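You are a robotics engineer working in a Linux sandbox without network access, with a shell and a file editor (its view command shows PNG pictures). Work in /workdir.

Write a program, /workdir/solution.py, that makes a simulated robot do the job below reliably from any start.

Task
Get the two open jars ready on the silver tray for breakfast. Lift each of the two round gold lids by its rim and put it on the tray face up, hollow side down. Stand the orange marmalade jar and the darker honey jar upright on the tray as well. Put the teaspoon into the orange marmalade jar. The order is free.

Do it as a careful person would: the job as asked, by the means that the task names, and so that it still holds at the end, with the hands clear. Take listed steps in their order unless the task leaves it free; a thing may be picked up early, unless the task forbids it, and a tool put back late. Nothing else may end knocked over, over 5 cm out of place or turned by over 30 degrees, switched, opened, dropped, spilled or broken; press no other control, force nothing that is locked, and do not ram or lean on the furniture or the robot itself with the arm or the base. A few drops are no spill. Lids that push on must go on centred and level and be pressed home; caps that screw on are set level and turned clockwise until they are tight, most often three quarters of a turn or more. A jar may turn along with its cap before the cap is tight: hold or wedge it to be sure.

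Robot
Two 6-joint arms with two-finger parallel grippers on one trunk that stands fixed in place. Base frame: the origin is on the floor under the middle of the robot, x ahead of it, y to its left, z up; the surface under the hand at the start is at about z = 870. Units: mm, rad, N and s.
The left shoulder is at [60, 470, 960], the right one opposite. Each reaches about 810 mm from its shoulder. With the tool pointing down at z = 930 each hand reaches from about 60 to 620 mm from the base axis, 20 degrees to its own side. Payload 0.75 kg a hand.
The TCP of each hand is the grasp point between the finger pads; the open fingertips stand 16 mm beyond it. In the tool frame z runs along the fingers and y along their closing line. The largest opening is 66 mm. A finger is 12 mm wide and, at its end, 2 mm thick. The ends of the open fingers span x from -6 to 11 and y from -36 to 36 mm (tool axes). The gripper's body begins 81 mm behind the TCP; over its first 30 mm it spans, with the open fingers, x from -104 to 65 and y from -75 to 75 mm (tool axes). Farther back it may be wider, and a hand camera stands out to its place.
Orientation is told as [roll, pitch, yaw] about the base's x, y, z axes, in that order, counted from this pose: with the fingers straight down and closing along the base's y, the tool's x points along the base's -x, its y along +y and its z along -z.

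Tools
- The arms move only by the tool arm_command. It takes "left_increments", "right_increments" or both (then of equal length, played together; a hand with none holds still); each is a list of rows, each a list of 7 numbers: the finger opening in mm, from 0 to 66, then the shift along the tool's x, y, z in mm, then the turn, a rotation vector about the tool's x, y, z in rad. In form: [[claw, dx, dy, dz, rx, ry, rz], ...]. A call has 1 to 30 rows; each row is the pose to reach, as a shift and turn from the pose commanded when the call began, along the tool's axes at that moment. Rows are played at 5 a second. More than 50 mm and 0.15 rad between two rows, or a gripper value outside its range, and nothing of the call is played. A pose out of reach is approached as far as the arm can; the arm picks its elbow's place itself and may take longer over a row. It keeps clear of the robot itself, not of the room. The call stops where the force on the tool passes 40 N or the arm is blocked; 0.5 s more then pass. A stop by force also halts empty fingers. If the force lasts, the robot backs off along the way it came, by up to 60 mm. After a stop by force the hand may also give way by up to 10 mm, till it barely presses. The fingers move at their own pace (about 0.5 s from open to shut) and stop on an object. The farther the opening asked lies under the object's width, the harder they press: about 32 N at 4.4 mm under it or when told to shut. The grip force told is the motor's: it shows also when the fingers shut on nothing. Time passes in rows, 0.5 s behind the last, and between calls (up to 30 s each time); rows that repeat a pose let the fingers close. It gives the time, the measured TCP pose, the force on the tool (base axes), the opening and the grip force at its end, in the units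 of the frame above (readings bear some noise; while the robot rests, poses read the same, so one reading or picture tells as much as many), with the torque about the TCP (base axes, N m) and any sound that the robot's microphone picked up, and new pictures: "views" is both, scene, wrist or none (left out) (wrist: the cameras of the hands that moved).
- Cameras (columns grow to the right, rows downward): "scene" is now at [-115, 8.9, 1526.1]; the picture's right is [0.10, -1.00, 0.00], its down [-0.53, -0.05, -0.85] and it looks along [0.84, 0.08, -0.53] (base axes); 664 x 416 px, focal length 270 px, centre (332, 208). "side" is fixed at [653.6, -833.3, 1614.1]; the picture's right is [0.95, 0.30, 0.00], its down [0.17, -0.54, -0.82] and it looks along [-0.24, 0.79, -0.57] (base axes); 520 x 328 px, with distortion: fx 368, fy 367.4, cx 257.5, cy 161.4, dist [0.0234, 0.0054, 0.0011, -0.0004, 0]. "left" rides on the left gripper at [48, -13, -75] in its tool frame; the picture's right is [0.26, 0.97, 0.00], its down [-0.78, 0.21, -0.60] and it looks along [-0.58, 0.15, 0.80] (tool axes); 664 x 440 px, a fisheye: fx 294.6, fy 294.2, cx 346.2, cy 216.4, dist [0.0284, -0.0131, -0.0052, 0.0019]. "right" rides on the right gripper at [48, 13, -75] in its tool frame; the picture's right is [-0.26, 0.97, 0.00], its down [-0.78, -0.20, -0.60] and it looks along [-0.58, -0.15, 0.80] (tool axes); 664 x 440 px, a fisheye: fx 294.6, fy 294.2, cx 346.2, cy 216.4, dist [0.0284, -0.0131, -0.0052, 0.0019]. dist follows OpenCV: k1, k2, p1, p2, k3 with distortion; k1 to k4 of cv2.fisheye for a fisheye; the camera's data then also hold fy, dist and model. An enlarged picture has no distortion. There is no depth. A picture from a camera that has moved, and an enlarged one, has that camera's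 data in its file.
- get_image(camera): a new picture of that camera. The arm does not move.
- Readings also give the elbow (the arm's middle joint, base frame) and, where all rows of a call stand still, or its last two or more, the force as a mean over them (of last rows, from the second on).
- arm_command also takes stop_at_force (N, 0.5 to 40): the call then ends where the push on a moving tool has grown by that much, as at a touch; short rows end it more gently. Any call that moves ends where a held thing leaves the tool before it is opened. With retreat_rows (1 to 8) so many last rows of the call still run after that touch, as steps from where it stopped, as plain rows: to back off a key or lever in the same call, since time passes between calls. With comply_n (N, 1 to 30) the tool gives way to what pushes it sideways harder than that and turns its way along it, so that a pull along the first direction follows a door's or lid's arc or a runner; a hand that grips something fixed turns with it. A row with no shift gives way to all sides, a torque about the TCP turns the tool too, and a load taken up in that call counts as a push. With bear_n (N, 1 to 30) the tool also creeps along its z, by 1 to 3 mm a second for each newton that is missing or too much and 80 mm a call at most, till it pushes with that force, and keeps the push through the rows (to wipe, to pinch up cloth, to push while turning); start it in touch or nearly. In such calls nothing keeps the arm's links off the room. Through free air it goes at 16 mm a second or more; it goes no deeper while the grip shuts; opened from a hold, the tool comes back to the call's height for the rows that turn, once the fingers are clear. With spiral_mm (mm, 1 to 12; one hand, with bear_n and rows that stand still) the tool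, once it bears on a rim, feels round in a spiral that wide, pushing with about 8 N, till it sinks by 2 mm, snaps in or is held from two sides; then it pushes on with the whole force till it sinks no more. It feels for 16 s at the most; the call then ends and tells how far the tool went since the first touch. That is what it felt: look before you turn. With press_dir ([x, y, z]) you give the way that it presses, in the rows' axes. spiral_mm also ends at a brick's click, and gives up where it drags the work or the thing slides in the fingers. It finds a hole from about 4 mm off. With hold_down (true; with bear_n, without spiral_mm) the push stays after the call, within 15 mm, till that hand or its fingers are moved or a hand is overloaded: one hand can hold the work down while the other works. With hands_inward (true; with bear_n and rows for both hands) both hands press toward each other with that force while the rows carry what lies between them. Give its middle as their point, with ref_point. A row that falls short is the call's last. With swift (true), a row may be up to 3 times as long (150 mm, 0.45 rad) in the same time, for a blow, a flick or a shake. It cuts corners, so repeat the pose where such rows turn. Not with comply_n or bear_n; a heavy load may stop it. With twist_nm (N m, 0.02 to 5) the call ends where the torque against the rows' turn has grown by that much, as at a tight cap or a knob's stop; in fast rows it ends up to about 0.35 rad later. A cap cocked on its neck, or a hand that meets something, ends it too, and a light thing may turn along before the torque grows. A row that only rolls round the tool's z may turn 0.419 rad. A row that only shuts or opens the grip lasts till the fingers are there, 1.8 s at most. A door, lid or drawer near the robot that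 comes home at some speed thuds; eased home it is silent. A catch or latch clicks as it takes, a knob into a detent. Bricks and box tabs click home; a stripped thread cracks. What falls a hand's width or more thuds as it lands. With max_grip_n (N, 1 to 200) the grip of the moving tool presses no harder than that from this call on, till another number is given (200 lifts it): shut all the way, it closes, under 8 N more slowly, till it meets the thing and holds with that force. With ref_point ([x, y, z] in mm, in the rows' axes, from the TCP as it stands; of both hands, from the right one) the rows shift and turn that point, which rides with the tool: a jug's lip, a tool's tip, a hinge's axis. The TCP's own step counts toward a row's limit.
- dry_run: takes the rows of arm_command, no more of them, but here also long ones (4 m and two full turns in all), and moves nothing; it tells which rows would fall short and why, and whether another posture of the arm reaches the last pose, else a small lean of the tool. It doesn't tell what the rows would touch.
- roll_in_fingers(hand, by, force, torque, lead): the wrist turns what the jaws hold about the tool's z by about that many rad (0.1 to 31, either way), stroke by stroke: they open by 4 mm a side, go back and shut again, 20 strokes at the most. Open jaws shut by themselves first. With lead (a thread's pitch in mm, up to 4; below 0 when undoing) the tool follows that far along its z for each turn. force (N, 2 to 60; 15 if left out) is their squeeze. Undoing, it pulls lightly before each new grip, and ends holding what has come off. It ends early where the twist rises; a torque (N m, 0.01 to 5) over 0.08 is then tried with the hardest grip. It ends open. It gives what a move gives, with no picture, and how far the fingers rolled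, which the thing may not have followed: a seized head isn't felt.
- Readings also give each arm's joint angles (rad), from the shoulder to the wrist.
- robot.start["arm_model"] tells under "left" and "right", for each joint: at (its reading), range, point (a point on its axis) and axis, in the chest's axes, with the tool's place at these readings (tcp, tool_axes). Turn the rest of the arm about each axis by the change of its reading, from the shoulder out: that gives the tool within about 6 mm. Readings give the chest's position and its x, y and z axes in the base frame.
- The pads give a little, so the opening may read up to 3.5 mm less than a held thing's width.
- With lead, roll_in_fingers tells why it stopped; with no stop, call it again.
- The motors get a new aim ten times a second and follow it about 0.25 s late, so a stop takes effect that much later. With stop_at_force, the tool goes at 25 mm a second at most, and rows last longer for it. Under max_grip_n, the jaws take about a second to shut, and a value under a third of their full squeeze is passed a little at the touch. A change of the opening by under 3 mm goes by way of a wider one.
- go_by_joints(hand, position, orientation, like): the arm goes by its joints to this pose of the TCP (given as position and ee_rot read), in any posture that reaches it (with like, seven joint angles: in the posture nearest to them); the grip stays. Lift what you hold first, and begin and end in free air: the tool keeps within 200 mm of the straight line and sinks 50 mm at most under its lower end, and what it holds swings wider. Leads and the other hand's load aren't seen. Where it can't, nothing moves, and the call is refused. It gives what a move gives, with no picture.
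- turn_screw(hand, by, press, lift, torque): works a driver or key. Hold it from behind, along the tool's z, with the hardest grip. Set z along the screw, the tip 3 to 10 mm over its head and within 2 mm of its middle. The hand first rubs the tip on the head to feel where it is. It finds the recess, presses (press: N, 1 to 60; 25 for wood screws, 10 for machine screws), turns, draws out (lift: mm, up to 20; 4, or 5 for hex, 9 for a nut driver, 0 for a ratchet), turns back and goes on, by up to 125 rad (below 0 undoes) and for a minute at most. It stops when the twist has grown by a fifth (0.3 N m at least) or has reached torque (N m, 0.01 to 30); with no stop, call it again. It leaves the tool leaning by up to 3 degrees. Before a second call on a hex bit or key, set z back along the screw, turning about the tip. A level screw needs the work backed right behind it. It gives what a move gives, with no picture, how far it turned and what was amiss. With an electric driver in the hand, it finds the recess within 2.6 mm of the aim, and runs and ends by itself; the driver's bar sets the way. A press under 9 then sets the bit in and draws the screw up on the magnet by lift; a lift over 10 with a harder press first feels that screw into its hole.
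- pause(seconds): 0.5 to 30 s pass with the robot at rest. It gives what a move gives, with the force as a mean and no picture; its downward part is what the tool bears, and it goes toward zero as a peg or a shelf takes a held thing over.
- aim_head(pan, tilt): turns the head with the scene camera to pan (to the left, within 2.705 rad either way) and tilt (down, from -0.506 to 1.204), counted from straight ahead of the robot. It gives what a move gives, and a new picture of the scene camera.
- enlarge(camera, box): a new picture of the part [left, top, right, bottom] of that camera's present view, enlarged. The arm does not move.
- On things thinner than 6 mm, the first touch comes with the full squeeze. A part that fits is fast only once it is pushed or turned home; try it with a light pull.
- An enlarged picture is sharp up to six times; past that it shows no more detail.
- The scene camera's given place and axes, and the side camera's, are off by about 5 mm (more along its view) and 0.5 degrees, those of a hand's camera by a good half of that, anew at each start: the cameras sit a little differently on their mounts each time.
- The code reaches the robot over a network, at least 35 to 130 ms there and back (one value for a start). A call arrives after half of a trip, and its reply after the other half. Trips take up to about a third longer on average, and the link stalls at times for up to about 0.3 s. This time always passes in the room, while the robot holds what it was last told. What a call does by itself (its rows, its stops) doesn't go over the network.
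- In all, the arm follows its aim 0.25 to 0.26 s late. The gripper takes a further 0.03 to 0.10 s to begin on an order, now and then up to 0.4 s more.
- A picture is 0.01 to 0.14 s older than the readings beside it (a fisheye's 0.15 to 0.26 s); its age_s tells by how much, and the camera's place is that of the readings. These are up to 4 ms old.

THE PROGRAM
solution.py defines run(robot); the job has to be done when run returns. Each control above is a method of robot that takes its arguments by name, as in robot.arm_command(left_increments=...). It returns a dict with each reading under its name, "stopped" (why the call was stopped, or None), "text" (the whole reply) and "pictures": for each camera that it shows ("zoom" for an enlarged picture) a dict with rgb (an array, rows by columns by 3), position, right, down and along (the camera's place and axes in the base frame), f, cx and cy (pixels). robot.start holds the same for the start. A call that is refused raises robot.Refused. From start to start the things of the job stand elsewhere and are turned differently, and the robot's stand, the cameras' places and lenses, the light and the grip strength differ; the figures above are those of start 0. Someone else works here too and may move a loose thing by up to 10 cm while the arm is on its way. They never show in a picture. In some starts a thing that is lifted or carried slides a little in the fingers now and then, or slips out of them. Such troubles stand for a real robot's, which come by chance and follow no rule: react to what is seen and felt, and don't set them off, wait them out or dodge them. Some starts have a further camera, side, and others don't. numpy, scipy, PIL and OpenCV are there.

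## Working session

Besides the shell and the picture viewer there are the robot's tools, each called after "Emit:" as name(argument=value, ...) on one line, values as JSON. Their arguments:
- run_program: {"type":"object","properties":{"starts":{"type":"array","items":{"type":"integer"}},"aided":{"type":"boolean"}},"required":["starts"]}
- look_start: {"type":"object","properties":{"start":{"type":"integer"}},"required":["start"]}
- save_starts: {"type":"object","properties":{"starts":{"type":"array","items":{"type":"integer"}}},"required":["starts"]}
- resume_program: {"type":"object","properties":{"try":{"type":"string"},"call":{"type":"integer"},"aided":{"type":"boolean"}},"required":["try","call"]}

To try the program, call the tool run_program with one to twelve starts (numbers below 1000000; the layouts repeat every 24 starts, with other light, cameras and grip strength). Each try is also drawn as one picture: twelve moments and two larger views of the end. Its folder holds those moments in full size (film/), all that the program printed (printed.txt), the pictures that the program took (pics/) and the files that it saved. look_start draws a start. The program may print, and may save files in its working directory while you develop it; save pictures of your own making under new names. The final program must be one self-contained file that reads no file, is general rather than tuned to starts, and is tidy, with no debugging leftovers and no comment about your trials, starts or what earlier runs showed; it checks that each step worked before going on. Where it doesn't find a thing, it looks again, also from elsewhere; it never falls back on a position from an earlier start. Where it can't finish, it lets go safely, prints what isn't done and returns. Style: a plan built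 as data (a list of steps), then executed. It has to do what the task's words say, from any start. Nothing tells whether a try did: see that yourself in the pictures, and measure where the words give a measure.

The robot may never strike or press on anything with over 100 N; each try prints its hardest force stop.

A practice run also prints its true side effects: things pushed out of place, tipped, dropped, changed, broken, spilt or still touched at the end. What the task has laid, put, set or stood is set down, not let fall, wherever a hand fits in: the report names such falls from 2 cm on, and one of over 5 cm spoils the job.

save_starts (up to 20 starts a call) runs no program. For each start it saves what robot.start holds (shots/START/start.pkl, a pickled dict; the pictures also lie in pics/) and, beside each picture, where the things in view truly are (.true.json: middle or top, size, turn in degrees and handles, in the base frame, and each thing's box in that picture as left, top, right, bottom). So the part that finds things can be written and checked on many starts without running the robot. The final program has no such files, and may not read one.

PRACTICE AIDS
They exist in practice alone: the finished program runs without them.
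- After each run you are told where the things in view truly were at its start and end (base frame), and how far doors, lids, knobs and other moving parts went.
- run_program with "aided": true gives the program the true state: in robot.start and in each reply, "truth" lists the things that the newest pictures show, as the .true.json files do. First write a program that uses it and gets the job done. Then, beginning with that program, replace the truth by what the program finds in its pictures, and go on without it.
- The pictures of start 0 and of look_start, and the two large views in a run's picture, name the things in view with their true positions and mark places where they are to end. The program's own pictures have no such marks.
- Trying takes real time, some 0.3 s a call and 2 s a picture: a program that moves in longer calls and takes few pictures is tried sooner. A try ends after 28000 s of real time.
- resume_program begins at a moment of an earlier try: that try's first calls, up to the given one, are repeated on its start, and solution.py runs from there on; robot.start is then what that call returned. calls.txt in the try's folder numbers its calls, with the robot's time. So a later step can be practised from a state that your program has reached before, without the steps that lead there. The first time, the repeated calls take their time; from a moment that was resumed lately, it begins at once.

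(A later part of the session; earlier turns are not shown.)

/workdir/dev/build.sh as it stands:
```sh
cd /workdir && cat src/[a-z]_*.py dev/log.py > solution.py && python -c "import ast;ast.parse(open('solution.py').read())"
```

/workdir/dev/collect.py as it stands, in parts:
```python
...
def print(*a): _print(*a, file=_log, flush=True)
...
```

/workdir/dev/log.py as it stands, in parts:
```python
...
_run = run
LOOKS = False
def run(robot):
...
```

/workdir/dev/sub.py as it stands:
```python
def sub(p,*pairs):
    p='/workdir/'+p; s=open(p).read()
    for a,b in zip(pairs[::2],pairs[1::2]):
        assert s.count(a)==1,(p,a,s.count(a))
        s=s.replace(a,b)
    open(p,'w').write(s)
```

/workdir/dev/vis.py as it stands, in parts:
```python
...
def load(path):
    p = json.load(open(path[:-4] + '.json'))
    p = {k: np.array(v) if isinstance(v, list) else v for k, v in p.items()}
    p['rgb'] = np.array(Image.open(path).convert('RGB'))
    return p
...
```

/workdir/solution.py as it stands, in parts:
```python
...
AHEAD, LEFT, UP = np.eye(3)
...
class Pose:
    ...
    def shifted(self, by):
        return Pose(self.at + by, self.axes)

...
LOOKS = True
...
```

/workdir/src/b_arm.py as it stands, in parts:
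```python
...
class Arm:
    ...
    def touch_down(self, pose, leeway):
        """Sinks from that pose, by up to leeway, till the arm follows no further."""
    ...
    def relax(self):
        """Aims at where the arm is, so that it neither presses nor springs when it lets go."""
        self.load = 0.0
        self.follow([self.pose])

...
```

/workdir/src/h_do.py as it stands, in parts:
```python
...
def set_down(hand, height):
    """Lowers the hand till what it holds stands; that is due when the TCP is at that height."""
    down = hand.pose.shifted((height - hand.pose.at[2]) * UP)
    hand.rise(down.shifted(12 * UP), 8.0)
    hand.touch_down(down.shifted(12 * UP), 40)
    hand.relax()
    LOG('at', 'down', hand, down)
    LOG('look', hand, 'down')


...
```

```bash
cd /workdir && cut -c1-170 runs/042_start66/log.txt runs/043_start67/log.txt
```

```text
  3   277 scene tea [332. 232.][4. 0.] hon [527.  31.][8. 1.] sec [521. 162.][9. 2.] mar [619. 214.][11.  2.] fir [517. 259.][10.  2.] tra [566. 146.][6. 1.] cup [856. 19
  3   277 STEP teaspoon left 0 0.0 0.0 None
  6   290  sight marmalade jar sup 0.87 vis 1.00 cov 0.82 at [608.3 213.3 875.2] moved [-10.5  -0.7   5.2] tilt [0.4 0.2] mount 1.00 true [608.0, 212.0] foot [874.0, 977.
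  8   291  sight marmalade jar sup 0.99 vis 1.00 cov 0.78 at [608.8 213.7 875.3] moved [0.5 0.4 0.1] tilt [-0.3  0.1] mount 1.00 true [608.0, 212.0] foot [874.0, 977.0] t
 14   303  spoon 0.74 [336.5 237.5 874. ] moved [4. 5. 4.] yaw 15.7 true [328.0, 232.0] foot [870.0, 884.0] tilt 0 yaw 17.0
 16   305  spoon 0.80 [333.5 234.5 872. ] moved [-3. -3. -2.] yaw 14.8 true [328.0, 232.0] foot [870.0, 884.0] tilt 0 yaw 17.0
 23   314   touch [  0.6  -3.4  -8.7 -11.8 -15.7 -17.3 -17.3]
 24   315 MOVED teaspoon [328.0, 232.0, 877.0] -> [328.0, 237.0, 877.0] yaw 17.0 -> 20.0 tilt 18
 24   315 STOPPED stopped in row 1 (left hand): the force on the tool passed its limit at 50 N (the readings are from after the stop); the commanded pose is now the measu
 28   321   look spoon left true [328.0, 237.0] foot [866.0, 889.0] tilt 18 yaw 20.0
 28   321 TROUBLE the left arm was stopped: stopped in row 1 (left hand): the force on the tool passed its limit at 50 N (the readings are from after the stop); the comma
 33   328 scene tea [332. 238.][4. 0.] hon [527.  31.][8. 1.] sec [521. 162.][9. 2.] mar [619. 214.][11.  2.] fir [517. 259.][10.  2.] tra [566. 146.][6. 1.] cup [855. 19
 33   328 STEP teaspoon left 0 0.0 0.0 None
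 36   340  sight marmalade jar sup 0.89 vis 1.00 cov 0.83 at [609.1 211.9 875.6] moved [-9.8 -2.1  5.6] tilt [0.1 0.5] mount 1.00 true [608.0, 212.0] foot [874.0, 977.0] 
 38   341  sight marmalade jar sup 0.99 vis 1.00 cov 0.80 at [608.1 213.8 875.7] moved [-1.   1.8  0.1] tilt [-0.   0.2] mount 1.00 true [608.0, 212.0] foot [874.0, 977.0
 44   353  spoon 0.65 [335.5 241.5 872. ] moved [3. 4. 2.] yaw 14.8 true [328.0, 237.0] foot [866.0, 889.0] tilt 18 yaw 20.0
 46   355  spoon 0.75 [335.5 239.5 868. ] moved [ 0. -2. -4.] yaw 14.0 true [328.0, 237.0] foot [866.0, 889.0] tilt 18 yaw 20.0
 52   363   touch [  0.5  -3.6  -7.5 -11.8 -13.2 -13.2]
 53   364 MOVED teaspoon [328.0, 237.0, 877.0] -> [328.0, 242.0, 877.0] yaw 20.0 -> 20.0 tilt 18
 53   364 STOPPED stopped in row 1 (left hand): the force on the tool passed its limit at 54 N (the readings are from after the stop); the commanded pose is now the measu
 57   370   look spoon left true [328.0, 242.0] foot [866.0, 889.0] tilt 18 yaw 20.0
 57   370 TROUBLE the left arm was stopped: stopped in row 1 (left hand): the force on the tool passed its limit at 54 N (the readings are from after the stop); the comma
 62   376 scene tea [332. 242.][4. 0.] hon [527.  31.][8. 1.] sec [521. 162.][9. 2.] mar [619. 214.][11.  2.] fir [517. 259.][10.  2.] tra [566. 146.][6. 1.] cup [856. 19
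 62   376 STEP teaspoon left 8 0.0 0.0 None
 65   388  sight marmalade jar sup 0.94 vis 1.00 cov 0.76 at [609.6 214.5 874.9] moved [-9.4  0.4  4.9] tilt [-0.4 -1. ] mount 1.00 true [608.0, 212.0] foot [874.0, 977.0
 67   390  sight marmalade jar sup 0.85 vis 1.00 cov 0.73 at [609.6 215.  876.5] moved [-0.   0.6  1.6] tilt [-0.7 -1.9] mount 1.00 true [608.0, 212.0] foot [874.0, 977.0
 73   401  spoon 0.67 [338.5 246.5 872. ] moved [6. 4. 2.] yaw 14.8 true [328.0, 242.0] foot [866.0, 889.0] tilt 18 yaw 20.0
 75   403  spoon 0.78 [335.5 243.5 870. ] moved [-3. -3. -2.] yaw 13.1 true [328.0, 242.0] foot [866.0, 889.0] tilt 18 yaw 20.0
 81   411   touch [  0.4  -3.8  -7.5 -12.1 -13.7 -13.7]
 82   412 STOPPED stopped in row 1 (left hand): the force on the tool passed its limit at 54 N (the readings are from after the stop); the commanded pose is now the measu
 86   418   look spoon left true [328.0, 245.0] foot [866.0, 889.0] tilt 18 yaw 17.0
 86   418 TROUBLE the left arm was stopped: stopped in row 1 (left hand): the force on the tool passed its limit at 54 N (the readings are from after the stop); the comma
 91   424 scene tea [333. 245.][5. 0.] hon [527.  31.][8. 1.] sec [521. 162.][9. 2.] mar [619. 214.][11.  2.] fir [517. 259.][10.  2.] tra [566. 146.][6. 1.] cup [856. 19
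 91   424 STEP teaspoon left 0 0.0 0.0 None
 94   437  sight marmalade jar sup 0.85 vis 1.00 cov 0.83 at [607.8 213.2 875.1] moved [-11.2  -0.9   5.1] tilt [0.7 0.2] mount 1.00 true [608.0, 212.0] foot [874.0, 977.
 96   439  sight marmalade jar sup 0.99 vis 1.00 cov 0.80 at [608.2 213.4 875.7] moved [0.4 0.3 0.6] tilt [0.1 0. ] mount 1.00 true [608.0, 212.0] foot [874.0, 977.0] til
102   450  spoon 0.61 [336. 249. 872.] moved [3. 4. 2.] yaw 11.6 true [328.0, 245.0] foot [866.0, 889.0] tilt 18 yaw 17.0
104   452  spoon 0.75 [335. 247. 868.] moved [-1. -2. -4.] yaw 10.7 true [328.0, 245.0] foot [866.0, 889.0] tilt 18 yaw 17.0
110   460   touch [  0.2  -3.9  -8.  -11.9 -13.2 -13.3]
111   461 STOPPED stopped in row 1 (left hand): the force on the tool passed its limit at 51 N (the readings are from after the stop); the commanded pose is now the measu
115   467   look spoon left true [328.0, 249.0] foot [866.0, 889.0] tilt 18 yaw 16.0
115   467 TROUBLE the left arm was stopped: stopped in row 1 (left hand): the force on the tool passed its limit at 51 N (the readings are from after the stop); the comma
120   474 scene tea [331. 248.][ 3. -1.] hon [527.  31.][8. 1.] sec [521. 162.][9. 2.] mar [619. 214.][11.  2.] fir [517. 259.][10.  2.] tra [566. 146.][6. 1.] cup [856. 
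120   474 STEP teaspoon left -8 0.0 0.0 None
123   485  sight marmalade jar sup 0.94 vis 0.75 cov 0.77 at [607.4 213.3 875.4] moved [-11.6  -0.7   5.4] tilt [1.4 0.4] mount 1.00 true [608.0, 212.0] foot [874.0, 977.
125   487  sight marmalade jar sup 0.91 vis 0.86 cov 0.80 at [607.1 213.8 876.5] moved [-0.3  0.5  1.2] tilt [1.5 0.3] mount 1.00 true [608.0, 212.0] foot [874.0, 977.0] 
131   499  spoon 0.58 [333. 254. 872.] moved [2. 6. 2.] yaw 10.7 true [328.0, 249.0] foot [866.0, 889.0] tilt 18 yaw 16.0
133   501  spoon 0.72 [334. 252. 868.] moved [ 1. -2. -4.] yaw 9.0 true [328.0, 249.0] foot [866.0, 889.0] tilt 18 yaw 16.0
139   509   touch [  0.1  -3.4  -7.9 -11.4 -13.2 -13.2]
140   509 STOPPED stopped in row 1 (left hand): the force on the tool passed its limit at 51 N (the readings are from after the stop); the commanded pose is now the measu
144   516   look spoon left true [328.0, 252.0] foot [866.0, 889.0] tilt 18 yaw 13.0
144   516 TROUBLE the left arm was stopped: stopped in row 1 (left hand): the force on the tool passed its limit at 51 N (the readings are from after the stop); the comma
149   522 scene tea [332. 252.][4. 0.] hon [527.  31.][8. 1.] sec [521. 162.][9. 2.] mar [619. 214.][11.  2.] fir [517. 259.][10.  2.] tra [566. 146.][6. 1.] cup [856. 19
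149   522 STEP teaspoon left 8 0.0 0.0 None
152   534  sight marmalade jar sup 0.95 vis 1.00 cov 0.75 at [611.  213.5 876.1] moved [-8.1 -0.5  6.1] tilt [-0.8 -0.9] mount 1.00 true [608.0, 212.0] foot [874.0, 977.0
154   536  sight marmalade jar sup 0.85 vis 1.00 cov 0.74 at [609.5 215.4 876.7] moved [-1.5  1.9  0.6] tilt [-0.6 -1.7] mount 1.00 true [608.0, 212.0] foot [874.0, 977.0
160   548  spoon 0.57 [335.5 255.  874. ] moved [3. 3. 4.] yaw 7.4 true [328.0, 252.0] foot [866.0, 889.0] tilt 18 yaw 13.0
162   550  spoon 0.65 [334.5 252.  870. ] moved [-1. -3. -4.] yaw 6.6 true [328.0, 252.0] foot [866.0, 889.0] tilt 18 yaw 13.0
168   558   touch [ -0.2  -3.4  -8.7 -12.8 -13.8 -13.8]
169   559 STOPPED stopped in row 1 (left hand): the force on the tool passed its limit at 52 N (the readings are from after the stop); the commanded pose is now the measu
173   565   look spoon left true [329.0, 255.0] foot [866.0, 889.0] tilt 18 yaw 11.0
173   565 TROUBLE the left arm was stopped: stopped in row 1 (left hand): the force on the tool passed its limit at 52 N (the readings are from after the stop); the comma
178   571 scene tea [333. 255.][4. 0.] hon [527.  31.][8. 1.] sec [521. 162.][9. 2.] mar [619. 214.][11.  2.] fir [517. 259.][10.  2.] tra [566. 146.][6. 1.] cup [856. 19
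178   571 STEP teaspoon left 0 0.0 0.0 None
181   584  sight marmalade jar sup 0.83 vis 1.00 cov 0.82 at [608.2 213.8 875.2] moved [-10.8  -0.2   5.2] tilt [0.6 0. ] mount 1.00 true [608.0, 212.0] foot [874.0, 977.
183   585  sight marmalade jar sup 0.99 vis 1.00 cov 0.81 at [608.5 214.3 875.8] moved [0.3 0.5 0.7] tilt [ 0.1 -0.2] mount 1.00 true [608.0, 212.0] foot [874.0, 977.0] t
189   597  spoon 0.61 [339. 261. 866.] moved [ 6.  6. -4.] yaw 4.8 true [329.0, 255.0] foot [866.0, 889.0] tilt 18 yaw 11.0
191   599  spoon 0.71 [336. 257. 866.] moved [-3. -4.  0.] yaw 4.0 true [329.0, 255.0] foot [866.0, 889.0] tilt 18 yaw 11.0
197   607   touch [ -0.4  -4.4  -7.5 -11.1 -11.2 -11.2]
198   608 STOPPED stopped in row 1 (left hand): the force on the tool passed its limit at 52 N (the readings are from after the stop); the commanded pose is now the measu
202   615   look spoon left true [329.0, 259.0] foot [866.0, 889.0] tilt 18 yaw 10.0
202   615 TROUBLE the left arm was stopped: stopped in row 1 (left hand): the force on the tool passed its limit at 52 N (the readings are from after the stop); the comma
207   620 scene tea [335. 259.][6. 0.] hon [527.  31.][8. 1.] sec [521. 162.][9. 2.] mar [619. 214.][11.  2.] fir [517. 259.][10.  2.] tra [566. 146.][6. 1.] cup [856. 19
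207   620 STEP teaspoon left -8 0.0 0.0 None
210   633  sight marmalade jar sup 0.94 vis 0.75 cov 0.76 at [607.3 213.4 875.1] moved [-11.7  -0.7   5.1] tilt [1.4 0.5] mount 1.00 true [608.0, 212.0] foot [874.0, 977.
212   635  sight marmalade jar sup 0.91 vis 0.87 cov 0.81 at [606.9 213.8 876. ] moved [-0.4  0.4  0.9] tilt [1.5 0.4] mount 1.00 true [608.0, 212.0] foot [874.0, 977.0] 
218   647  spoon 0.56 [336. 265. 868.] moved [ 1.  6. -2.] yaw 4.1 true [329.0, 259.0] foot [866.0, 889.0] tilt 18 yaw 10.0
220   649  spoon 0.74 [333. 262. 868.] moved [-3. -3.  0.] yaw 4.1 true [329.0, 259.0] foot [866.0, 889.0] tilt 18 yaw 10.0
226   657   touch [ -1.   -2.8  -7.9 -12.1 -12.8 -12.9]
227   658 MOVED teaspoon [329.0, 259.0, 877.0] -> [330.0, 263.0, 877.0] yaw 10.0 -> 9.0 tilt 18
227   658 STOPPED stopped in row 1 (left hand): the force on the tool passed its limit at 52 N (the readings are from after the stop); the commanded pose is now the measu
231   664   look spoon left true [330.0, 263.0] foot [866.0, 889.0] tilt 18 yaw 9.0
231   664 TROUBLE the left arm was stopped: stopped in row 1 (left hand): the force on the tool passed its limit at 52 N (the readings are from after the stop); the comma
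236   670 scene tea [328. 260.][-2. -3.] hon [527.  31.][8. 1.] sec [521. 162.][9. 2.] mar [619. 214.][11.  2.] fir [517. 259.][10.  2.] tra [566. 146.][6. 1.] cup [855. 
236   670 STEP teaspoon left 8 0.0 0.0 None
239   682  sight marmalade jar sup 0.96 vis 1.00 cov 0.75 at [609.7 214.4 875.5] moved [-9.3  0.4  5.5] tilt [-0.5 -0.8] mount 1.00 true [608.0, 212.0] foot [874.0, 977.0
241   683  sight marmalade jar sup 0.82 vis 1.00 cov 0.71 at [609.6 214.5 876.2] moved [-0.1  0.1  0.7] tilt [-0.6 -1.2] mount 1.00 true [608.0, 212.0] foot [874.0, 977.0
247   695  spoon 0.58 [338.5 267.  872. ] moved [11.  7.  2.] yaw 3.3 true [330.0, 263.0] foot [866.0, 889.0] tilt 18 yaw 9.0
249   697  spoon 0.77 [335.5 264.  868. ] moved [-3. -3. -4.] yaw 2.4 true [330.0, 263.0] foot [866.0, 889.0] tilt 18 yaw 9.0
255   705   touch [ -0.1  -3.9  -8.2 -11.5 -11.6 -11.8]
256   706 STOPPED stopped in row 1 (left hand): the force on the tool passed its limit at 60 N (the readings are from after the stop); the commanded pose is now the measu
260   713   look spoon left true [331.0, 265.0] foot [866.0, 889.0] tilt 18 yaw 6.0
260   713 TROUBLE the left arm was stopped: stopped in row 1 (left hand): the force on the tool passed its limit at 60 N (the readings are from after the stop); the comma
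265   719 scene tea [338. 265.][6. 0.] hon [527.  31.][8. 1.] sec [521. 162.][9. 2.] mar [619. 214.][11.  2.] fir [517. 259.][10.  2.] tra [566. 146.][6. 1.] cup [856. 19
265   719 STEP teaspoon left 0 0.0 0.0 None
268   731  sight marmalade jar sup 0.85 vis 1.00 cov 0.83 at [608.1 213.5 875.7] moved [-10.9  -0.6   5.7] tilt [0.6 0.4] mount 1.00 true [608.0, 212.0] foot [874.0, 977.
270   733  sight marmalade jar sup 1.00 vis 1.00 cov 0.79 at [608.4 212.9 875.5] moved [ 0.3 -0.5 -0.2] tilt [-0.   0.2] mount 1.00 true [608.0, 212.0] foot [874.0, 977.0
276   745  spoon 0.57 [339.5 271.  868. ] moved [ 2.  6. -2.] yaw 0.7 true [331.0, 265.0] foot [866.0, 889.0] tilt 18 yaw 6.0
278   747  spoon 0.72 [338.5 267.  866. ] moved [-1. -4. -2.] yaw -0.2 true [331.0, 265.0] foot [866.0, 889.0] tilt 18 yaw 6.0
284   755   touch [  0.3  -3.3  -7.8 -10.9 -11.  -11. ]
285   756 MOVED teaspoon [331.0, 265.0, 877.0] -> [332.0, 269.0, 877.0] yaw 6.0 -> 5.0 tilt 18
285   756 STOPPED stopped in row 1 (left hand): the force on the tool passed its limit at 53 N (the readings are from after the stop); the commanded pose is now the measu
289   762   look spoon left true [332.0, 269.0] foot [866.0, 889.0] tilt 18 yaw 5.0
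289   762 TROUBLE the left arm was stopped: stopped in row 1 (left hand): the force on the tool passed its limit at 53 N (the readings are from after the stop); the comma
294   768 scene tea [339. 270.][7. 0.] hon [527.  31.][8. 1.] sec [521. 162.][9. 2.] mar [619. 214.][11.  2.] fir [517. 259.][10.  2.] tra [566. 146.][6. 1.] cup [856. 19
294   768 STEP teaspoon left -8 0.0 0.0 None
297   780  sight marmalade jar sup 0.94 vis 0.74 cov 0.79 at [607.5 213.3 875.2] moved [-11.5  -0.8   5.2] tilt [1.3 0.3] mount 1.00 true [608.0, 212.0] foot [874.0, 977.
299   781  sight marmalade jar sup 0.92 vis 0.90 cov 0.81 at [606.4 213.8 876.4] moved [-1.1  0.5  1.2] tilt [1.5 0.3] mount 1.00 true [608.0, 212.0] foot [874.0, 977.0] 
305   793  spoon 0.52 [339.  275.5 868. ] moved [ 0.  6. -2.] yaw -0.2 true [332.0, 269.0] foot [866.0, 889.0] tilt 18 yaw 5.0
307   796  spoon 0.72 [340.  272.5 864. ] moved [ 1. -3. -4.] yaw -1.0 true [332.0, 269.0] foot [866.0, 889.0] tilt 18 yaw 5.0
312   802   touch [ 0.1 -3.6 -7.9 -8.6 -8.7]
313   803 MOVED teaspoon [332.0, 269.0, 877.0] -> [333.0, 278.0, 877.0] yaw 5.0 -> 6.0 tilt 13
313   803 STOPPED stopped in row 1 (left hand): the force on the tool passed its limit at 49 N (the readings are from after the stop); the commanded pose is now the measu
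317   810   look spoon left true [333.0, 278.0] foot [867.0, 888.0] tilt 13 yaw 6.0
317   810 TROUBLE the left arm was stopped: stopped in row 1 (left hand): the force on the tool passed its limit at 49 N (the readings are from after the stop); the comma
322   815 scene tea [340. 278.][ 6. -0.] hon [527.  31.][8. 1.] sec [521. 162.][9. 2.] mar [619. 214.][11.  2.] fir [517. 259.][10.  2.] tra [566. 146.][6. 1.] cup [855. 
322   815 STEP teaspoon left 8 0.0 0.0 None
325   828  sight marmalade jar sup 0.97 vis 1.00 cov 0.77 at [610.1 213.7 875.4] moved [-8.8 -0.4  5.4] tilt [-0.7 -0.4] mount 1.00 true [608.0, 212.0] foot [874.0, 977.0
327   829  sight marmalade jar sup 0.84 vis 1.00 cov 0.72 at [609.5 214.7 876. ] moved [-0.6  1.   0.5] tilt [-0.6 -1.2] mount 1.00 true [608.0, 212.0] foot [874.0, 977.0
333   841  spoon 0.57 [337.5 281.5 876. ] moved [-2.  4.  6.] yaw 5.7 true [333.0, 278.0] foot [867.0, 888.0] tilt 13 yaw 6.0
335   843  spoon 0.61 [338.5 279.5 870. ] moved [ 1. -2. -6.] yaw 4.8 true [333.0, 278.0] foot [867.0, 888.0] tilt 13 yaw 6.0
341   851   touch [  0.8  -5.2  -8.2 -12.1 -13.3 -13.3]
342   852 MOVED teaspoon [333.0, 278.0, 877.0] -> [334.0, 285.0, 877.0] yaw 6.0 -> 10.0 tilt 0
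342   852 STOPPED stopped in row 1 (left hand): the force on the tool passed its limit at 53 N (the readings are from after the stop); the commanded pose is now the measu
346   859   look spoon left true [334.0, 285.0] foot [870.0, 884.0] tilt 0 yaw 10.0
346   859 TROUBLE the left arm was stopped: stopped in row 1 (left hand): the force on the tool passed its limit at 53 N (the readings are from after the stop); the comma
351   864 scene tea [342. 287.][8. 2.] hon [527.  31.][8. 1.] sec [521. 162.][9. 2.] mar [619. 214.][11.  2.] fir [517. 259.][10.  2.] tra [566. 146.][6. 1.] cup [855. 19
351   864 STEP teaspoon left 0 0.0 0.0 None
354   877  sight marmalade jar sup 0.89 vis 1.00 cov 0.82 at [608.1 213.3 875.3] moved [-10.9  -0.7   5.3] tilt [0.3 0.3] mount 1.00 true [608.0, 212.0] foot [874.0, 977.
356   879  sight marmalade jar sup 0.99 vis 1.00 cov 0.82 at [608.3 214.5 874.2] moved [ 0.1  1.1 -1.1] tilt [-0.1 -0.1] mount 1.00 true [608.0, 212.0] foot [874.0, 977.0
362   891  spoon 0.70 [339.5 291.  874. ] moved [-2.  4.  4.] yaw 9.0 true [334.0, 285.0] foot [870.0, 884.0] tilt 0 yaw 10.0
364   893  spoon 0.77 [337.5 288.  870. ] moved [-2. -3. -4.] yaw 7.3 true [334.0, 285.0] foot [870.0, 884.0] tilt 0 yaw 10.0
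370   900   touch [ -1.4  -4.7  -8.4 -13.2 -14.9 -15. ]
371   901 MOVED teaspoon [334.0, 285.0, 877.0] -> [333.0, 294.0, 877.0] yaw 10.0 -> 14.0 tilt 13
371   901 STOPPED stopped in row 1 (left hand): the force on the tool passed its limit at 51 N (the readings are from after the stop); the commanded pose is now the measu
375   907   look spoon left true [333.0, 294.0] foot [867.0, 888.0] tilt 13 yaw 14.0
375   907 TROUBLE the left arm was stopped: stopped in row 1 (left hand): the force on the tool passed its limit at 51 N (the readings are from after the stop); the comma
380   913 scene tea [337. 294.][4. 0.] hon [527.  31.][8. 1.] sec [521. 162.][9. 2.] mar [619. 214.][11.  2.] fir [517. 259.][10.  2.] tra [566. 146.][6. 1.] cup [855. 19
380   913 STEP teaspoon left -8 0.0 0.0 None
383   925  sight marmalade jar sup 0.94 vis 0.74 cov 0.78 at [607.2 212.9 875.3] moved [-11.8  -1.2   5.3] tilt [1.4 0.5] mount 1.00 true [608.0, 212.0] foot [874.0, 977.
385   927  sight marmalade jar sup 0.92 vis 0.89 cov 0.81 at [606.9 213.5 876.2] moved [-0.3  0.6  0.8] tilt [1.4 0.4] mount 1.00 true [608.0, 212.0] foot [874.0, 977.0] 
391   938  spoon 0.52 [339.  302.5 868. ] moved [ 2.  8. -2.] yaw 13.3 true [333.0, 294.0] foot [867.0, 888.0] tilt 13 yaw 14.0
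393   940  spoon 0.73 [340.  299.5 864. ] moved [ 1. -3. -4.] yaw 12.4 true [333.0, 294.0] foot [867.0, 888.0] tilt 13 yaw 14.0
398   947   touch [ 0.6 -3.6 -8.1 -8.8 -8.8]
399   948 MOVED teaspoon [333.0, 294.0, 877.0] -> [333.0, 298.0, 877.0] yaw 14.0 -> 16.0 tilt 4
399   948 STOPPED stopped in row 1 (left hand): the force on the tool passed its limit at 51 N (the readings are from after the stop); the commanded pose is now the measu
403   954   look spoon left true [333.0, 298.0] foot [869.0, 885.0] tilt 5 yaw 16.0
403   954 TROUBLE the left arm was stopped: stopped in row 1 (left hand): the force on the tool passed its limit at 51 N (the readings are from after the stop); the comma
408   960 scene tea [338. 298.][5. 0.] hon [527.  31.][8. 1.] sec [521. 162.][9. 2.] mar [619. 214.][11.  2.] fir [517. 259.][10.  2.] tra [566. 146.][6. 1.] cup [856. 19
408   960 STEP teaspoon left 8 0.0 0.0 None
411   972  sight marmalade jar sup 0.95 vis 1.00 cov 0.74 at [609.8 213.6 875. ] moved [-9.2 -0.4  5. ] tilt [-0.7 -0.4] mount 1.00 true [608.0, 212.0] foot [874.0, 977.0
413   973  sight marmalade jar sup 0.84 vis 1.00 cov 0.72 at [609.4 214.7 875.8] moved [-0.4  1.   0.7] tilt [-0.6 -1.3] mount 1.00 true [608.0, 212.0] foot [874.0, 977.0
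419   985  spoon 0.80 [341. 303. 874.] moved [3. 5. 4.] yaw 14.0 true [333.0, 298.0] foot [869.0, 885.0] tilt 5 yaw 16.0
421   987  spoon 0.82 [338. 299. 874.] moved [-3. -4.  0.] yaw 13.1 true [333.0, 298.0] foot [869.0, 885.0] tilt 5 yaw 16.0
428   996   touch [  0.1  -4.5  -7.9 -11.9 -16.3 -17.6 -17.6]
429   996 STOPPED stopped in row 1 (left hand): the force on the tool passed its limit at 55 N (the readings are from after the stop); the commanded pose is now the measu
433  1003   look spoon left true [332.0, 301.0] foot [869.0, 885.0] tilt 5 yaw 17.0
433  1003 TROUBLE the left arm was stopped: stopped in row 1 (left hand): the force on the tool passed its limit at 55 N (the readings are from after the stop); the comma
438  1009 scene tea [338. 302.][6. 2.] hon [527.  31.][8. 1.] sec [521. 162.][9. 2.] mar [619. 214.][11.  2.] fir [517. 259.][10.  2.] tra [566. 146.][6. 1.] cup [856. 19
438  1009 STEP teaspoon left 16 0.0 0.0 None
441  1021  sight marmalade jar sup 0.81 vis 1.00 cov 0.63 at [606.7 218.6 874.3] moved [-12.4   4.5   4.3] tilt [ 2.8 -2.5] mount 1.00 true [608.0, 212.0] foot [874.0, 97
443  1022  sight marmalade jar sup 0.78 vis 1.00 cov 0.57 at [606.1 218.  874.9] moved [-0.6 -0.5  0.7] tilt [ 3.  -2.5] mount 1.00 true [608.0, 212.0] foot [874.0, 977.0
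449  1034  spoon 0.74 [341.5 304.5 878. ] moved [4. 2. 8.] yaw 14.8 true [332.0, 301.0] foot [869.0, 885.0] tilt 5 yaw 17.0
451  1036  spoon 0.83 [337.5 300.5 876. ] moved [-4. -4. -2.] yaw 14.0 true [332.0, 301.0] foot [869.0, 885.0] tilt 5 yaw 17.0
458  1045   touch [ -0.4  -3.7  -8.  -11.6 -15.2 -17.5 -17.5]
459  1046 MOVED teaspoon [332.0, 301.0, 877.0] -> [331.0, 305.0, 877.0] yaw 17.0 -> 17.0 tilt 5
459  1046 STOPPED stopped in row 1 (left hand): the force on the tool passed its limit at 57 N (the readings are from after the stop); the commanded pose is now the measu
463  1052   look spoon left true [331.0, 305.0] foot [869.0, 885.0] tilt 5 yaw 17.0
463  1052 TROUBLE the left arm was stopped: stopped in row 1 (left hand): the force on the tool passed its limit at 57 N (the readings are from after the stop); the comma
468  1058 scene tea [336. 306.][5. 0.] hon [527.  31.][8. 1.] sec [521. 162.][9. 2.] mar [619. 214.][11.  2.] fir [517. 259.][10.  2.] tra [566. 146.][6. 1.] cup [855. 19
468  1058 STEP teaspoon left 0 0.0 0.0 None
471  1071  sight marmalade jar sup 0.85 vis 1.00 cov 0.83 at [608.3 213.6 875.2] moved [-10.7  -0.4   5.2] tilt [0.6 0.2] mount 1.00 true [608.0, 212.0] foot [874.0, 977.
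473  1072  sight marmalade jar sup 1.00 vis 1.00 cov 0.79 at [609.  213.  875.4] moved [ 0.7 -0.6  0.2] tilt [-0.3  0.2] mount 1.00 true [608.0, 212.0] foot [874.0, 977.0
479  1084  spoon 0.74 [337.  310.5 876. ] moved [1. 5. 6.] yaw 14.8 true [331.0, 305.0] foot [869.0, 885.0] tilt 5 yaw 17.0
481  1086  spoon 0.78 [336.  307.5 872. ] moved [-1. -3. -4.] yaw 13.1 true [331.0, 305.0] foot [869.0, 885.0] tilt 5 yaw 17.0
488  1095   touch [ -0.3  -4.3  -7.6 -11.7 -16.2 -16.7 -16.8]
489  1096 MOVED teaspoon [331.0, 305.0, 877.0] -> [329.0, 311.0, 877.0] yaw 17.0 -> 19.0 tilt 3
489  1096 STOPPED stopped in row 1 (left hand): the force on the tool passed its limit at 54 N (the readings are from after the stop); the commanded pose is now the measu
493  1102   look spoon left true [329.0, 311.0] foot [869.0, 885.0] tilt 5 yaw 19.0
493  1102 TROUBLE the left arm was stopped: stopped in row 1 (left hand): the force on the tool passed its limit at 54 N (the readings are from after the stop); the comma
498  1108 scene tea [336. 312.][6. 2.] hon [527.  31.][8. 1.] sec [521. 162.][9. 2.] mar [619. 214.][11.  2.] fir [517. 259.][10.  2.] tra [566. 146.][6. 1.] cup [856. 19
498  1108 STEP teaspoon left -8 0.0 0.0 None
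501  1121  sight marmalade jar sup 0.94 vis 0.75 cov 0.77 at [606.7 212.4 875.2] moved [-12.3  -1.7   5.2] tilt [1.4 0.5] mount 1.00 true [608.0, 212.0] foot [874.0, 977.
503  1122  sight marmalade jar sup 0.92 vis 0.90 cov 0.81 at [606.4 213.7 876.5] moved [-0.3  1.3  1.2] tilt [1.5 0.3] mount 1.00 true [608.0, 212.0] foot [874.0, 977.0] 
509  1133  spoon 0.70 [334.5 317.5 874. ] moved [-1.  5.  4.] yaw 15.7 true [329.0, 311.0] foot [869.0, 885.0] tilt 5 yaw 19.0
511  1136  spoon 0.79 [332.5 314.5 872. ] moved [-2. -3. -2.] yaw 15.7 true [329.0, 311.0] foot [869.0, 885.0] tilt 5 yaw 19.0
518  1144   touch [  0.7  -3.9  -8.7 -12.8 -15.5 -16.7 -16.7]
519  1145 MOVED teaspoon [329.0, 311.0, 877.0] -> [328.0, 315.0, 877.0] yaw 19.0 -> 21.0 tilt 0
519  1145 STOPPED stopped in row 1 (left hand): the force on the tool passed its limit at 51 N (the readings are from after the stop); the commanded pose is now the measu
523  1152   look spoon left true [328.0, 315.0] foot [870.0, 884.0] tilt 0 yaw 21.0
523  1152 TROUBLE the left arm was stopped: stopped in row 1 (left hand): the force on the tool passed its limit at 51 N (the readings are from after the stop); the comma
528  1158 scene tea [333. 316.][5. 0.] hon [527.  31.][8. 1.] sec [521. 162.][9. 2.] mar [619. 214.][11.  2.] fir [517. 259.][10.  2.] tra [566. 146.][6. 1.] cup [856. 19
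  3   360 NOTE missing ['second lid']
  6   365 NOTE missing ['second lid']
  9   369 NOTE missing ['second lid']
 17   383 NOTE missing ['second lid']
 17   383 NOTE missing ['second lid']
 17   383 scene fir [518.  86.][ 9. 14.] cup [899. 206.] tea [346.  95.][ 2. 11.] mar [642. 117.][14. 16.] tra [592. 120.][ 1. 16.] hon [465. 172.][ 6. 13.] sec [568. 177
 17   383 STEP teaspoon left 0 0.0 0.0 None
 20   401  sight marmalade jar sup 0.87 vis 1.00 cov 0.71 at [626.8 103.9 879.5] moved [-14.9 -13.1   9.5] tilt [ 1.3 -0.2] mount 1.00 true [628.0, 101.0] foot [874.0, 97
 22   403  sight marmalade jar sup 0.89 vis 1.00 cov 0.57 at [627.2 102.4 879.6] moved [ 0.4 -1.5  0.1] tilt [0.6 0.4] mount 1.00 true [628.0, 101.0] foot [874.0, 977.0] 
 28   414  spoon 0.82 [341.5  82.  878. ] moved [ -4. -13.   8.] yaw -85.2 true [344.0, 84.0] foot [870.0, 884.0] tilt 0 yaw -86.0
 30   416  spoon 0.78 [342.5  81.  876. ] moved [ 1. -1. -2.] yaw -84.3 true [344.0, 84.0] foot [870.0, 884.0] tilt 0 yaw -86.0
 37   426   touch [  0.2  -4.1  -7.1 -11.7 -15.7 -17.9 -17.9]
 38   427   spoon gripped err [ 0.5 -3.3 -4.1] deg [-0.1 -0.4 -0.4] w 8.1 F [-0.8 -1.8 14.4] q [-0.89, 0.38, 1.63, 0.0, 1.12, 0.58]
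 40   429   look spoon lifted true [346.0, 84.0] foot [897.0, 914.0] tilt 3 yaw -84.0
 44   440   pair 1.27 tilt 72 [-0.  1. 16.] true [652.0, 98.0] foot [1014.0, 1155.0] tilt 74 yaw -179.0
 45   442   dip err [0.3 0.1 0.3] deg [ 0.  -0.2 -0.1] w 8.1 F [ 2.9 -1.1  6.3] q [-0.54, 0.55, 1.12, 0.0, 0.14, 2.97]
 46   442   look dip true [654.0, 102.0] foot [987.0, 1127.0] tilt 74 yaw -179.0
 47   442   below 0.83 area 1362
 48   444   dip err [ 0.5 -0.2 -0.4] deg [ 0.1  0.  -0. ] w 8.1 F [24.6  0.2 -0.1] q [-0.55, 0.54, 1.25, -0.0, 0.03, 2.97]
 49   444   look dip true [644.0, 102.0] foot [953.0, 1093.0] tilt 74 yaw -180.0
 50   448   dip err [-0.   0.2  0.6] deg [-0.   0.1  0. ] w 8.1 F [2.8 1.3 4.9] q [-0.55, 0.59, 1.39, 0.0, -0.17, 2.97]
 51   448   look dip true [636.0, 101.0] foot [885.0, 1025.0] tilt 73 yaw 180.0
 55   455   look spoon left true [635.0, 99.0] foot [874.0, 1013.0] tilt 72 yaw 172.0
 61   469 NOTE missing ['second lid']
 64   474 NOTE missing ['second lid']
 67   478 NOTE missing ['second lid']
 75   493 NOTE missing ['second lid']
 75   493 NOTE missing ['second lid']
 75   493 scene fir [518.  86.][ 9. 14.] cup [899. 206.] tea [641. 117.][ 6. 18.] mar [641. 117.][13. 16.] tra [592. 120.][ 1. 16.] hon [465. 172.][ 6. 13.] sec [567. 177
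```

```bash
cd /workdir && cp dev/src_039/b_arm.py src/b_arm.py && python - <<'EOF'
exec(open('dev/sub.py').read())
sub('src/h_do.py','''    hand.touch_down(down.shifted(12 * UP), 40)
    hand.relax()
''','''    hand.touch_down(down.shifted(12 * UP), 40)
''')
EOF
sh dev/build.sh; sed -i 's/^LOOKS = False/LOOKS = True/' solution.py; awk '$1>=20 && $1<=25' runs/042_start66/joints.txt | cut -c1-160;  grep -m1 STOPPED runs/042_start66/log.txt
```

```text
20 l n 3 q  -829    84  2064    -1   995 -1088 | lag     2     2    -2    -1     7    -1 | z 890.2 F [0.7 0.7 6.3]
21 l n 3 q  -830    91  2070    -3   981 -1088 | lag    -1     1    -1    -3     6     0 | z 886.3 F [ 1.9 -0.1  7.3]
22 l n 3 q  -830    95  2071    -2   974 -1088 | lag    -3    -3    -6    -2    12     0 | z 884.7 F [ 0.8 -1.3 14.2]
23 l n 4 q  -830    93  2074    -3   969 -1088 | lag     0   -13    -8    -3    20     0 | z 884.7 F [ 1.3  0.3 24.2]
24 l n 4 q  -824    88  2081    -3   973 -1088 | lag     5   -17    -1    -3    24     0 | z 884.4 F [-0.5 -0.9 -0.6]
25 l n 4 q  -824    88  2081    -3   974 -1088 | lag     0    16     5     0     1     0 | z 884.7 F [ 0.1 -1.1 -0.1]
 24   315 STOPPED stopped in row 1 (left hand): the force on the tool passed its limit at 50 N (the readings are from after the stop); the commanded pose is now the measured one
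```

Emit:
resume_program(try="039_start66", call=160, aided=true)

```text
start 66: the program ran to its end; ended at 352 s after 50 calls; force stops 0; side effects: none; picture: runs/044_start66/film.png
truly, at the start (base frame, mm): lid middle [470.0, 405.0, 877.0], turned -180.0 degrees; baking tray middle [560.0, 145.0, 879.0], turned -90.0 degrees; lid middle [470.0, -115.0, 877.0], turned -180.0 degrees; honey jar middle [585.0, -166.0, 918.0], turned 41.0 degrees; orange marmalade jar middle [568.0, 417.0, 921.0], turned 58.0 degrees; teaspoon middle [328.0, 232.0, 877.0], turned 17.0 degrees
truly, at the end (base frame, mm): lid middle [507.0, 257.0, 881.0], turned 163.0 degrees; baking tray middle [560.0, 145.0, 879.0], turned -90.0 degrees; lid middle [512.0, 160.0, 881.0], turned -141.0 degrees; honey jar middle [519.0, 30.0, 922.0], turned 59.0 degrees; orange marmalade jar middle [608.0, 212.0, 925.0], turned 41.0 degrees; teaspoon middle [619.0, 216.0, 943.0], turned 126.0 degrees; hob power key middle [399.0, -875.0, 874.0], slid to -0.0 (shut 0.0, open 2.0); hob minus key middle [399.0, -915.0, 874.0], slid to -0.0 (shut 0.0, open 2.0)
truly, parts that move: hob power key slides from 0 (shut) to 2 (open) mm: -0 at the start, -0 to -0 on the way, -0 at the end; hob minus key slides from 0 (shut) to 2 (open) mm: -0 at the start, -0 to -0 on the way, -0 at the end
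Lids and jars are on the tray, the teaspoon is in the marmalade.
```

```bash
cd /workdir && cut -c1-150 runs/044_start66/log.txt | head -30
```

```text
  3   277 scene hon [527.  31.][8. 1.] cup [856. 194.] mar [619. 214.][11.  2.] fir [517. 259.][10.  2.] tea [332. 232.][4. 0.] sec [521. 162.][9. 2.]
  3   277 STEP teaspoon left 0 0.0 0.0 None
  6   289  sight marmalade jar sup 0.85 vis 1.00 cov 0.84 at [608.4 213.8 875. ] moved [-10.4  -0.2   5. ] tilt [0.5 0.2] mount 1.00 true [608.0, 212.
  8   290  sight marmalade jar sup 0.99 vis 1.00 cov 0.80 at [608.5 213.8 875.6] moved [0.1 0.  0.6] tilt [ 0.  -0.2] mount 1.00 true [608.0, 212.0] f
 14   302  spoon 0.70 [336.5 237.5 874. ] moved [4. 5. 4.] yaw 15.7 true [328.0, 232.0] foot [870.0, 884.0] tilt 0 yaw 17.0
 16   304  spoon 0.77 [334.5 234.5 872. ] moved [-2. -3. -2.] yaw 14.8 true [328.0, 232.0] foot [870.0, 884.0] tilt 0 yaw 17.0
 23   312   touch [  0.5  -3.4  -7.9 -11.4 -15.4 -17.6 -17.6]
 25   315   spoon gripped err [ 0.6  0.2 -3.4] deg [-0.  -0.3  0.2] w 8.1 F [0.4 0.4 0.1] q [-0.83, 0.1, 2.07, 0.0, 0.97, -1.09]
 27   317   look spoon lifted true [327.0, 232.0] foot [898.0, 914.0] tilt 1 yaw 17.0
 31   327   pair 0.75 tilt 70 [ 6.   0.  16.2] true [625.0, 203.0] foot [1019.0, 1160.0] tilt 75 yaw 130.0
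 32   330   dip err [ 0.3 -0.8  0.8] deg [-0.2 -0.1  0.2] w 8.0 F [2.2 1.6 5.6] q [-0.47, 0.32, 1.53, -0.01, -0.03, -2.97]
 33   330   look dip true [628.0, 201.0] foot [985.0, 1125.0] tilt 74 yaw 131.0
 34   330   below 0.95 area 1034
 35   332   dip err [-0.  -0.7 -0.1] deg [-0.   0.1  0.1] w 8.0 F [ 2.2 -1.1  6.2] q [-0.46, 0.32, 1.64, -0.0, -0.14, -2.97]
 36   332   look dip true [622.0, 211.0] foot [951.0, 1091.0] tilt 74 yaw 132.0
 37   335   dip err [0.6 0.2 0.9] deg [ 0.2  0.2 -0. ] w 8.0 F [ 2.5 -0.7  6.6] q [-0.46, 0.41, 1.75, -0.0, -0.34, -2.97]
 38   335   look dip true [619.0, 219.0] foot [885.0, 1026.0] tilt 74 yaw 133.0
 42   341   look spoon left true [619.0, 216.0] foot [873.0, 1013.0] tilt 73 yaw 126.0
 48   352 scene hon [527.  31.][8. 1.] cup [856. 195.] mar [619. 214.][11.  2.] fir [517. 259.][10.  2.] tea [619. 214.][ 0. -2.] sec [521. 162.][9. 2
```

```bash
cd /workdir && sh dev/build.sh && grep -c "^LOOKS = False" solution.py; python - <<'EOF'
import glob,json,collections
c=collections.Counter()
for f in glob.glob('/workdir/shots/*/pics/*scene.true.json')+glob.glob('/workdir/shots/*/*scene.true.json'):
    d=json.load(open(f)); d=d if isinstance(d,list) else d.get('things',d)
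    for t in d:
        if isinstance(t,dict) and t.get('name') in('lid','teaspoon','honey jar','orange marmalade jar'): c[t['name'],t.get('tilt')]+=1
print(c)
EOF
```

```text
1
Counter({('lid', 0): 80, ('honey jar', 0): 40, ('orange marmalade jar', 0): 40, ('teaspoon', 0): 38, ('teaspoon', 1): 2})
```

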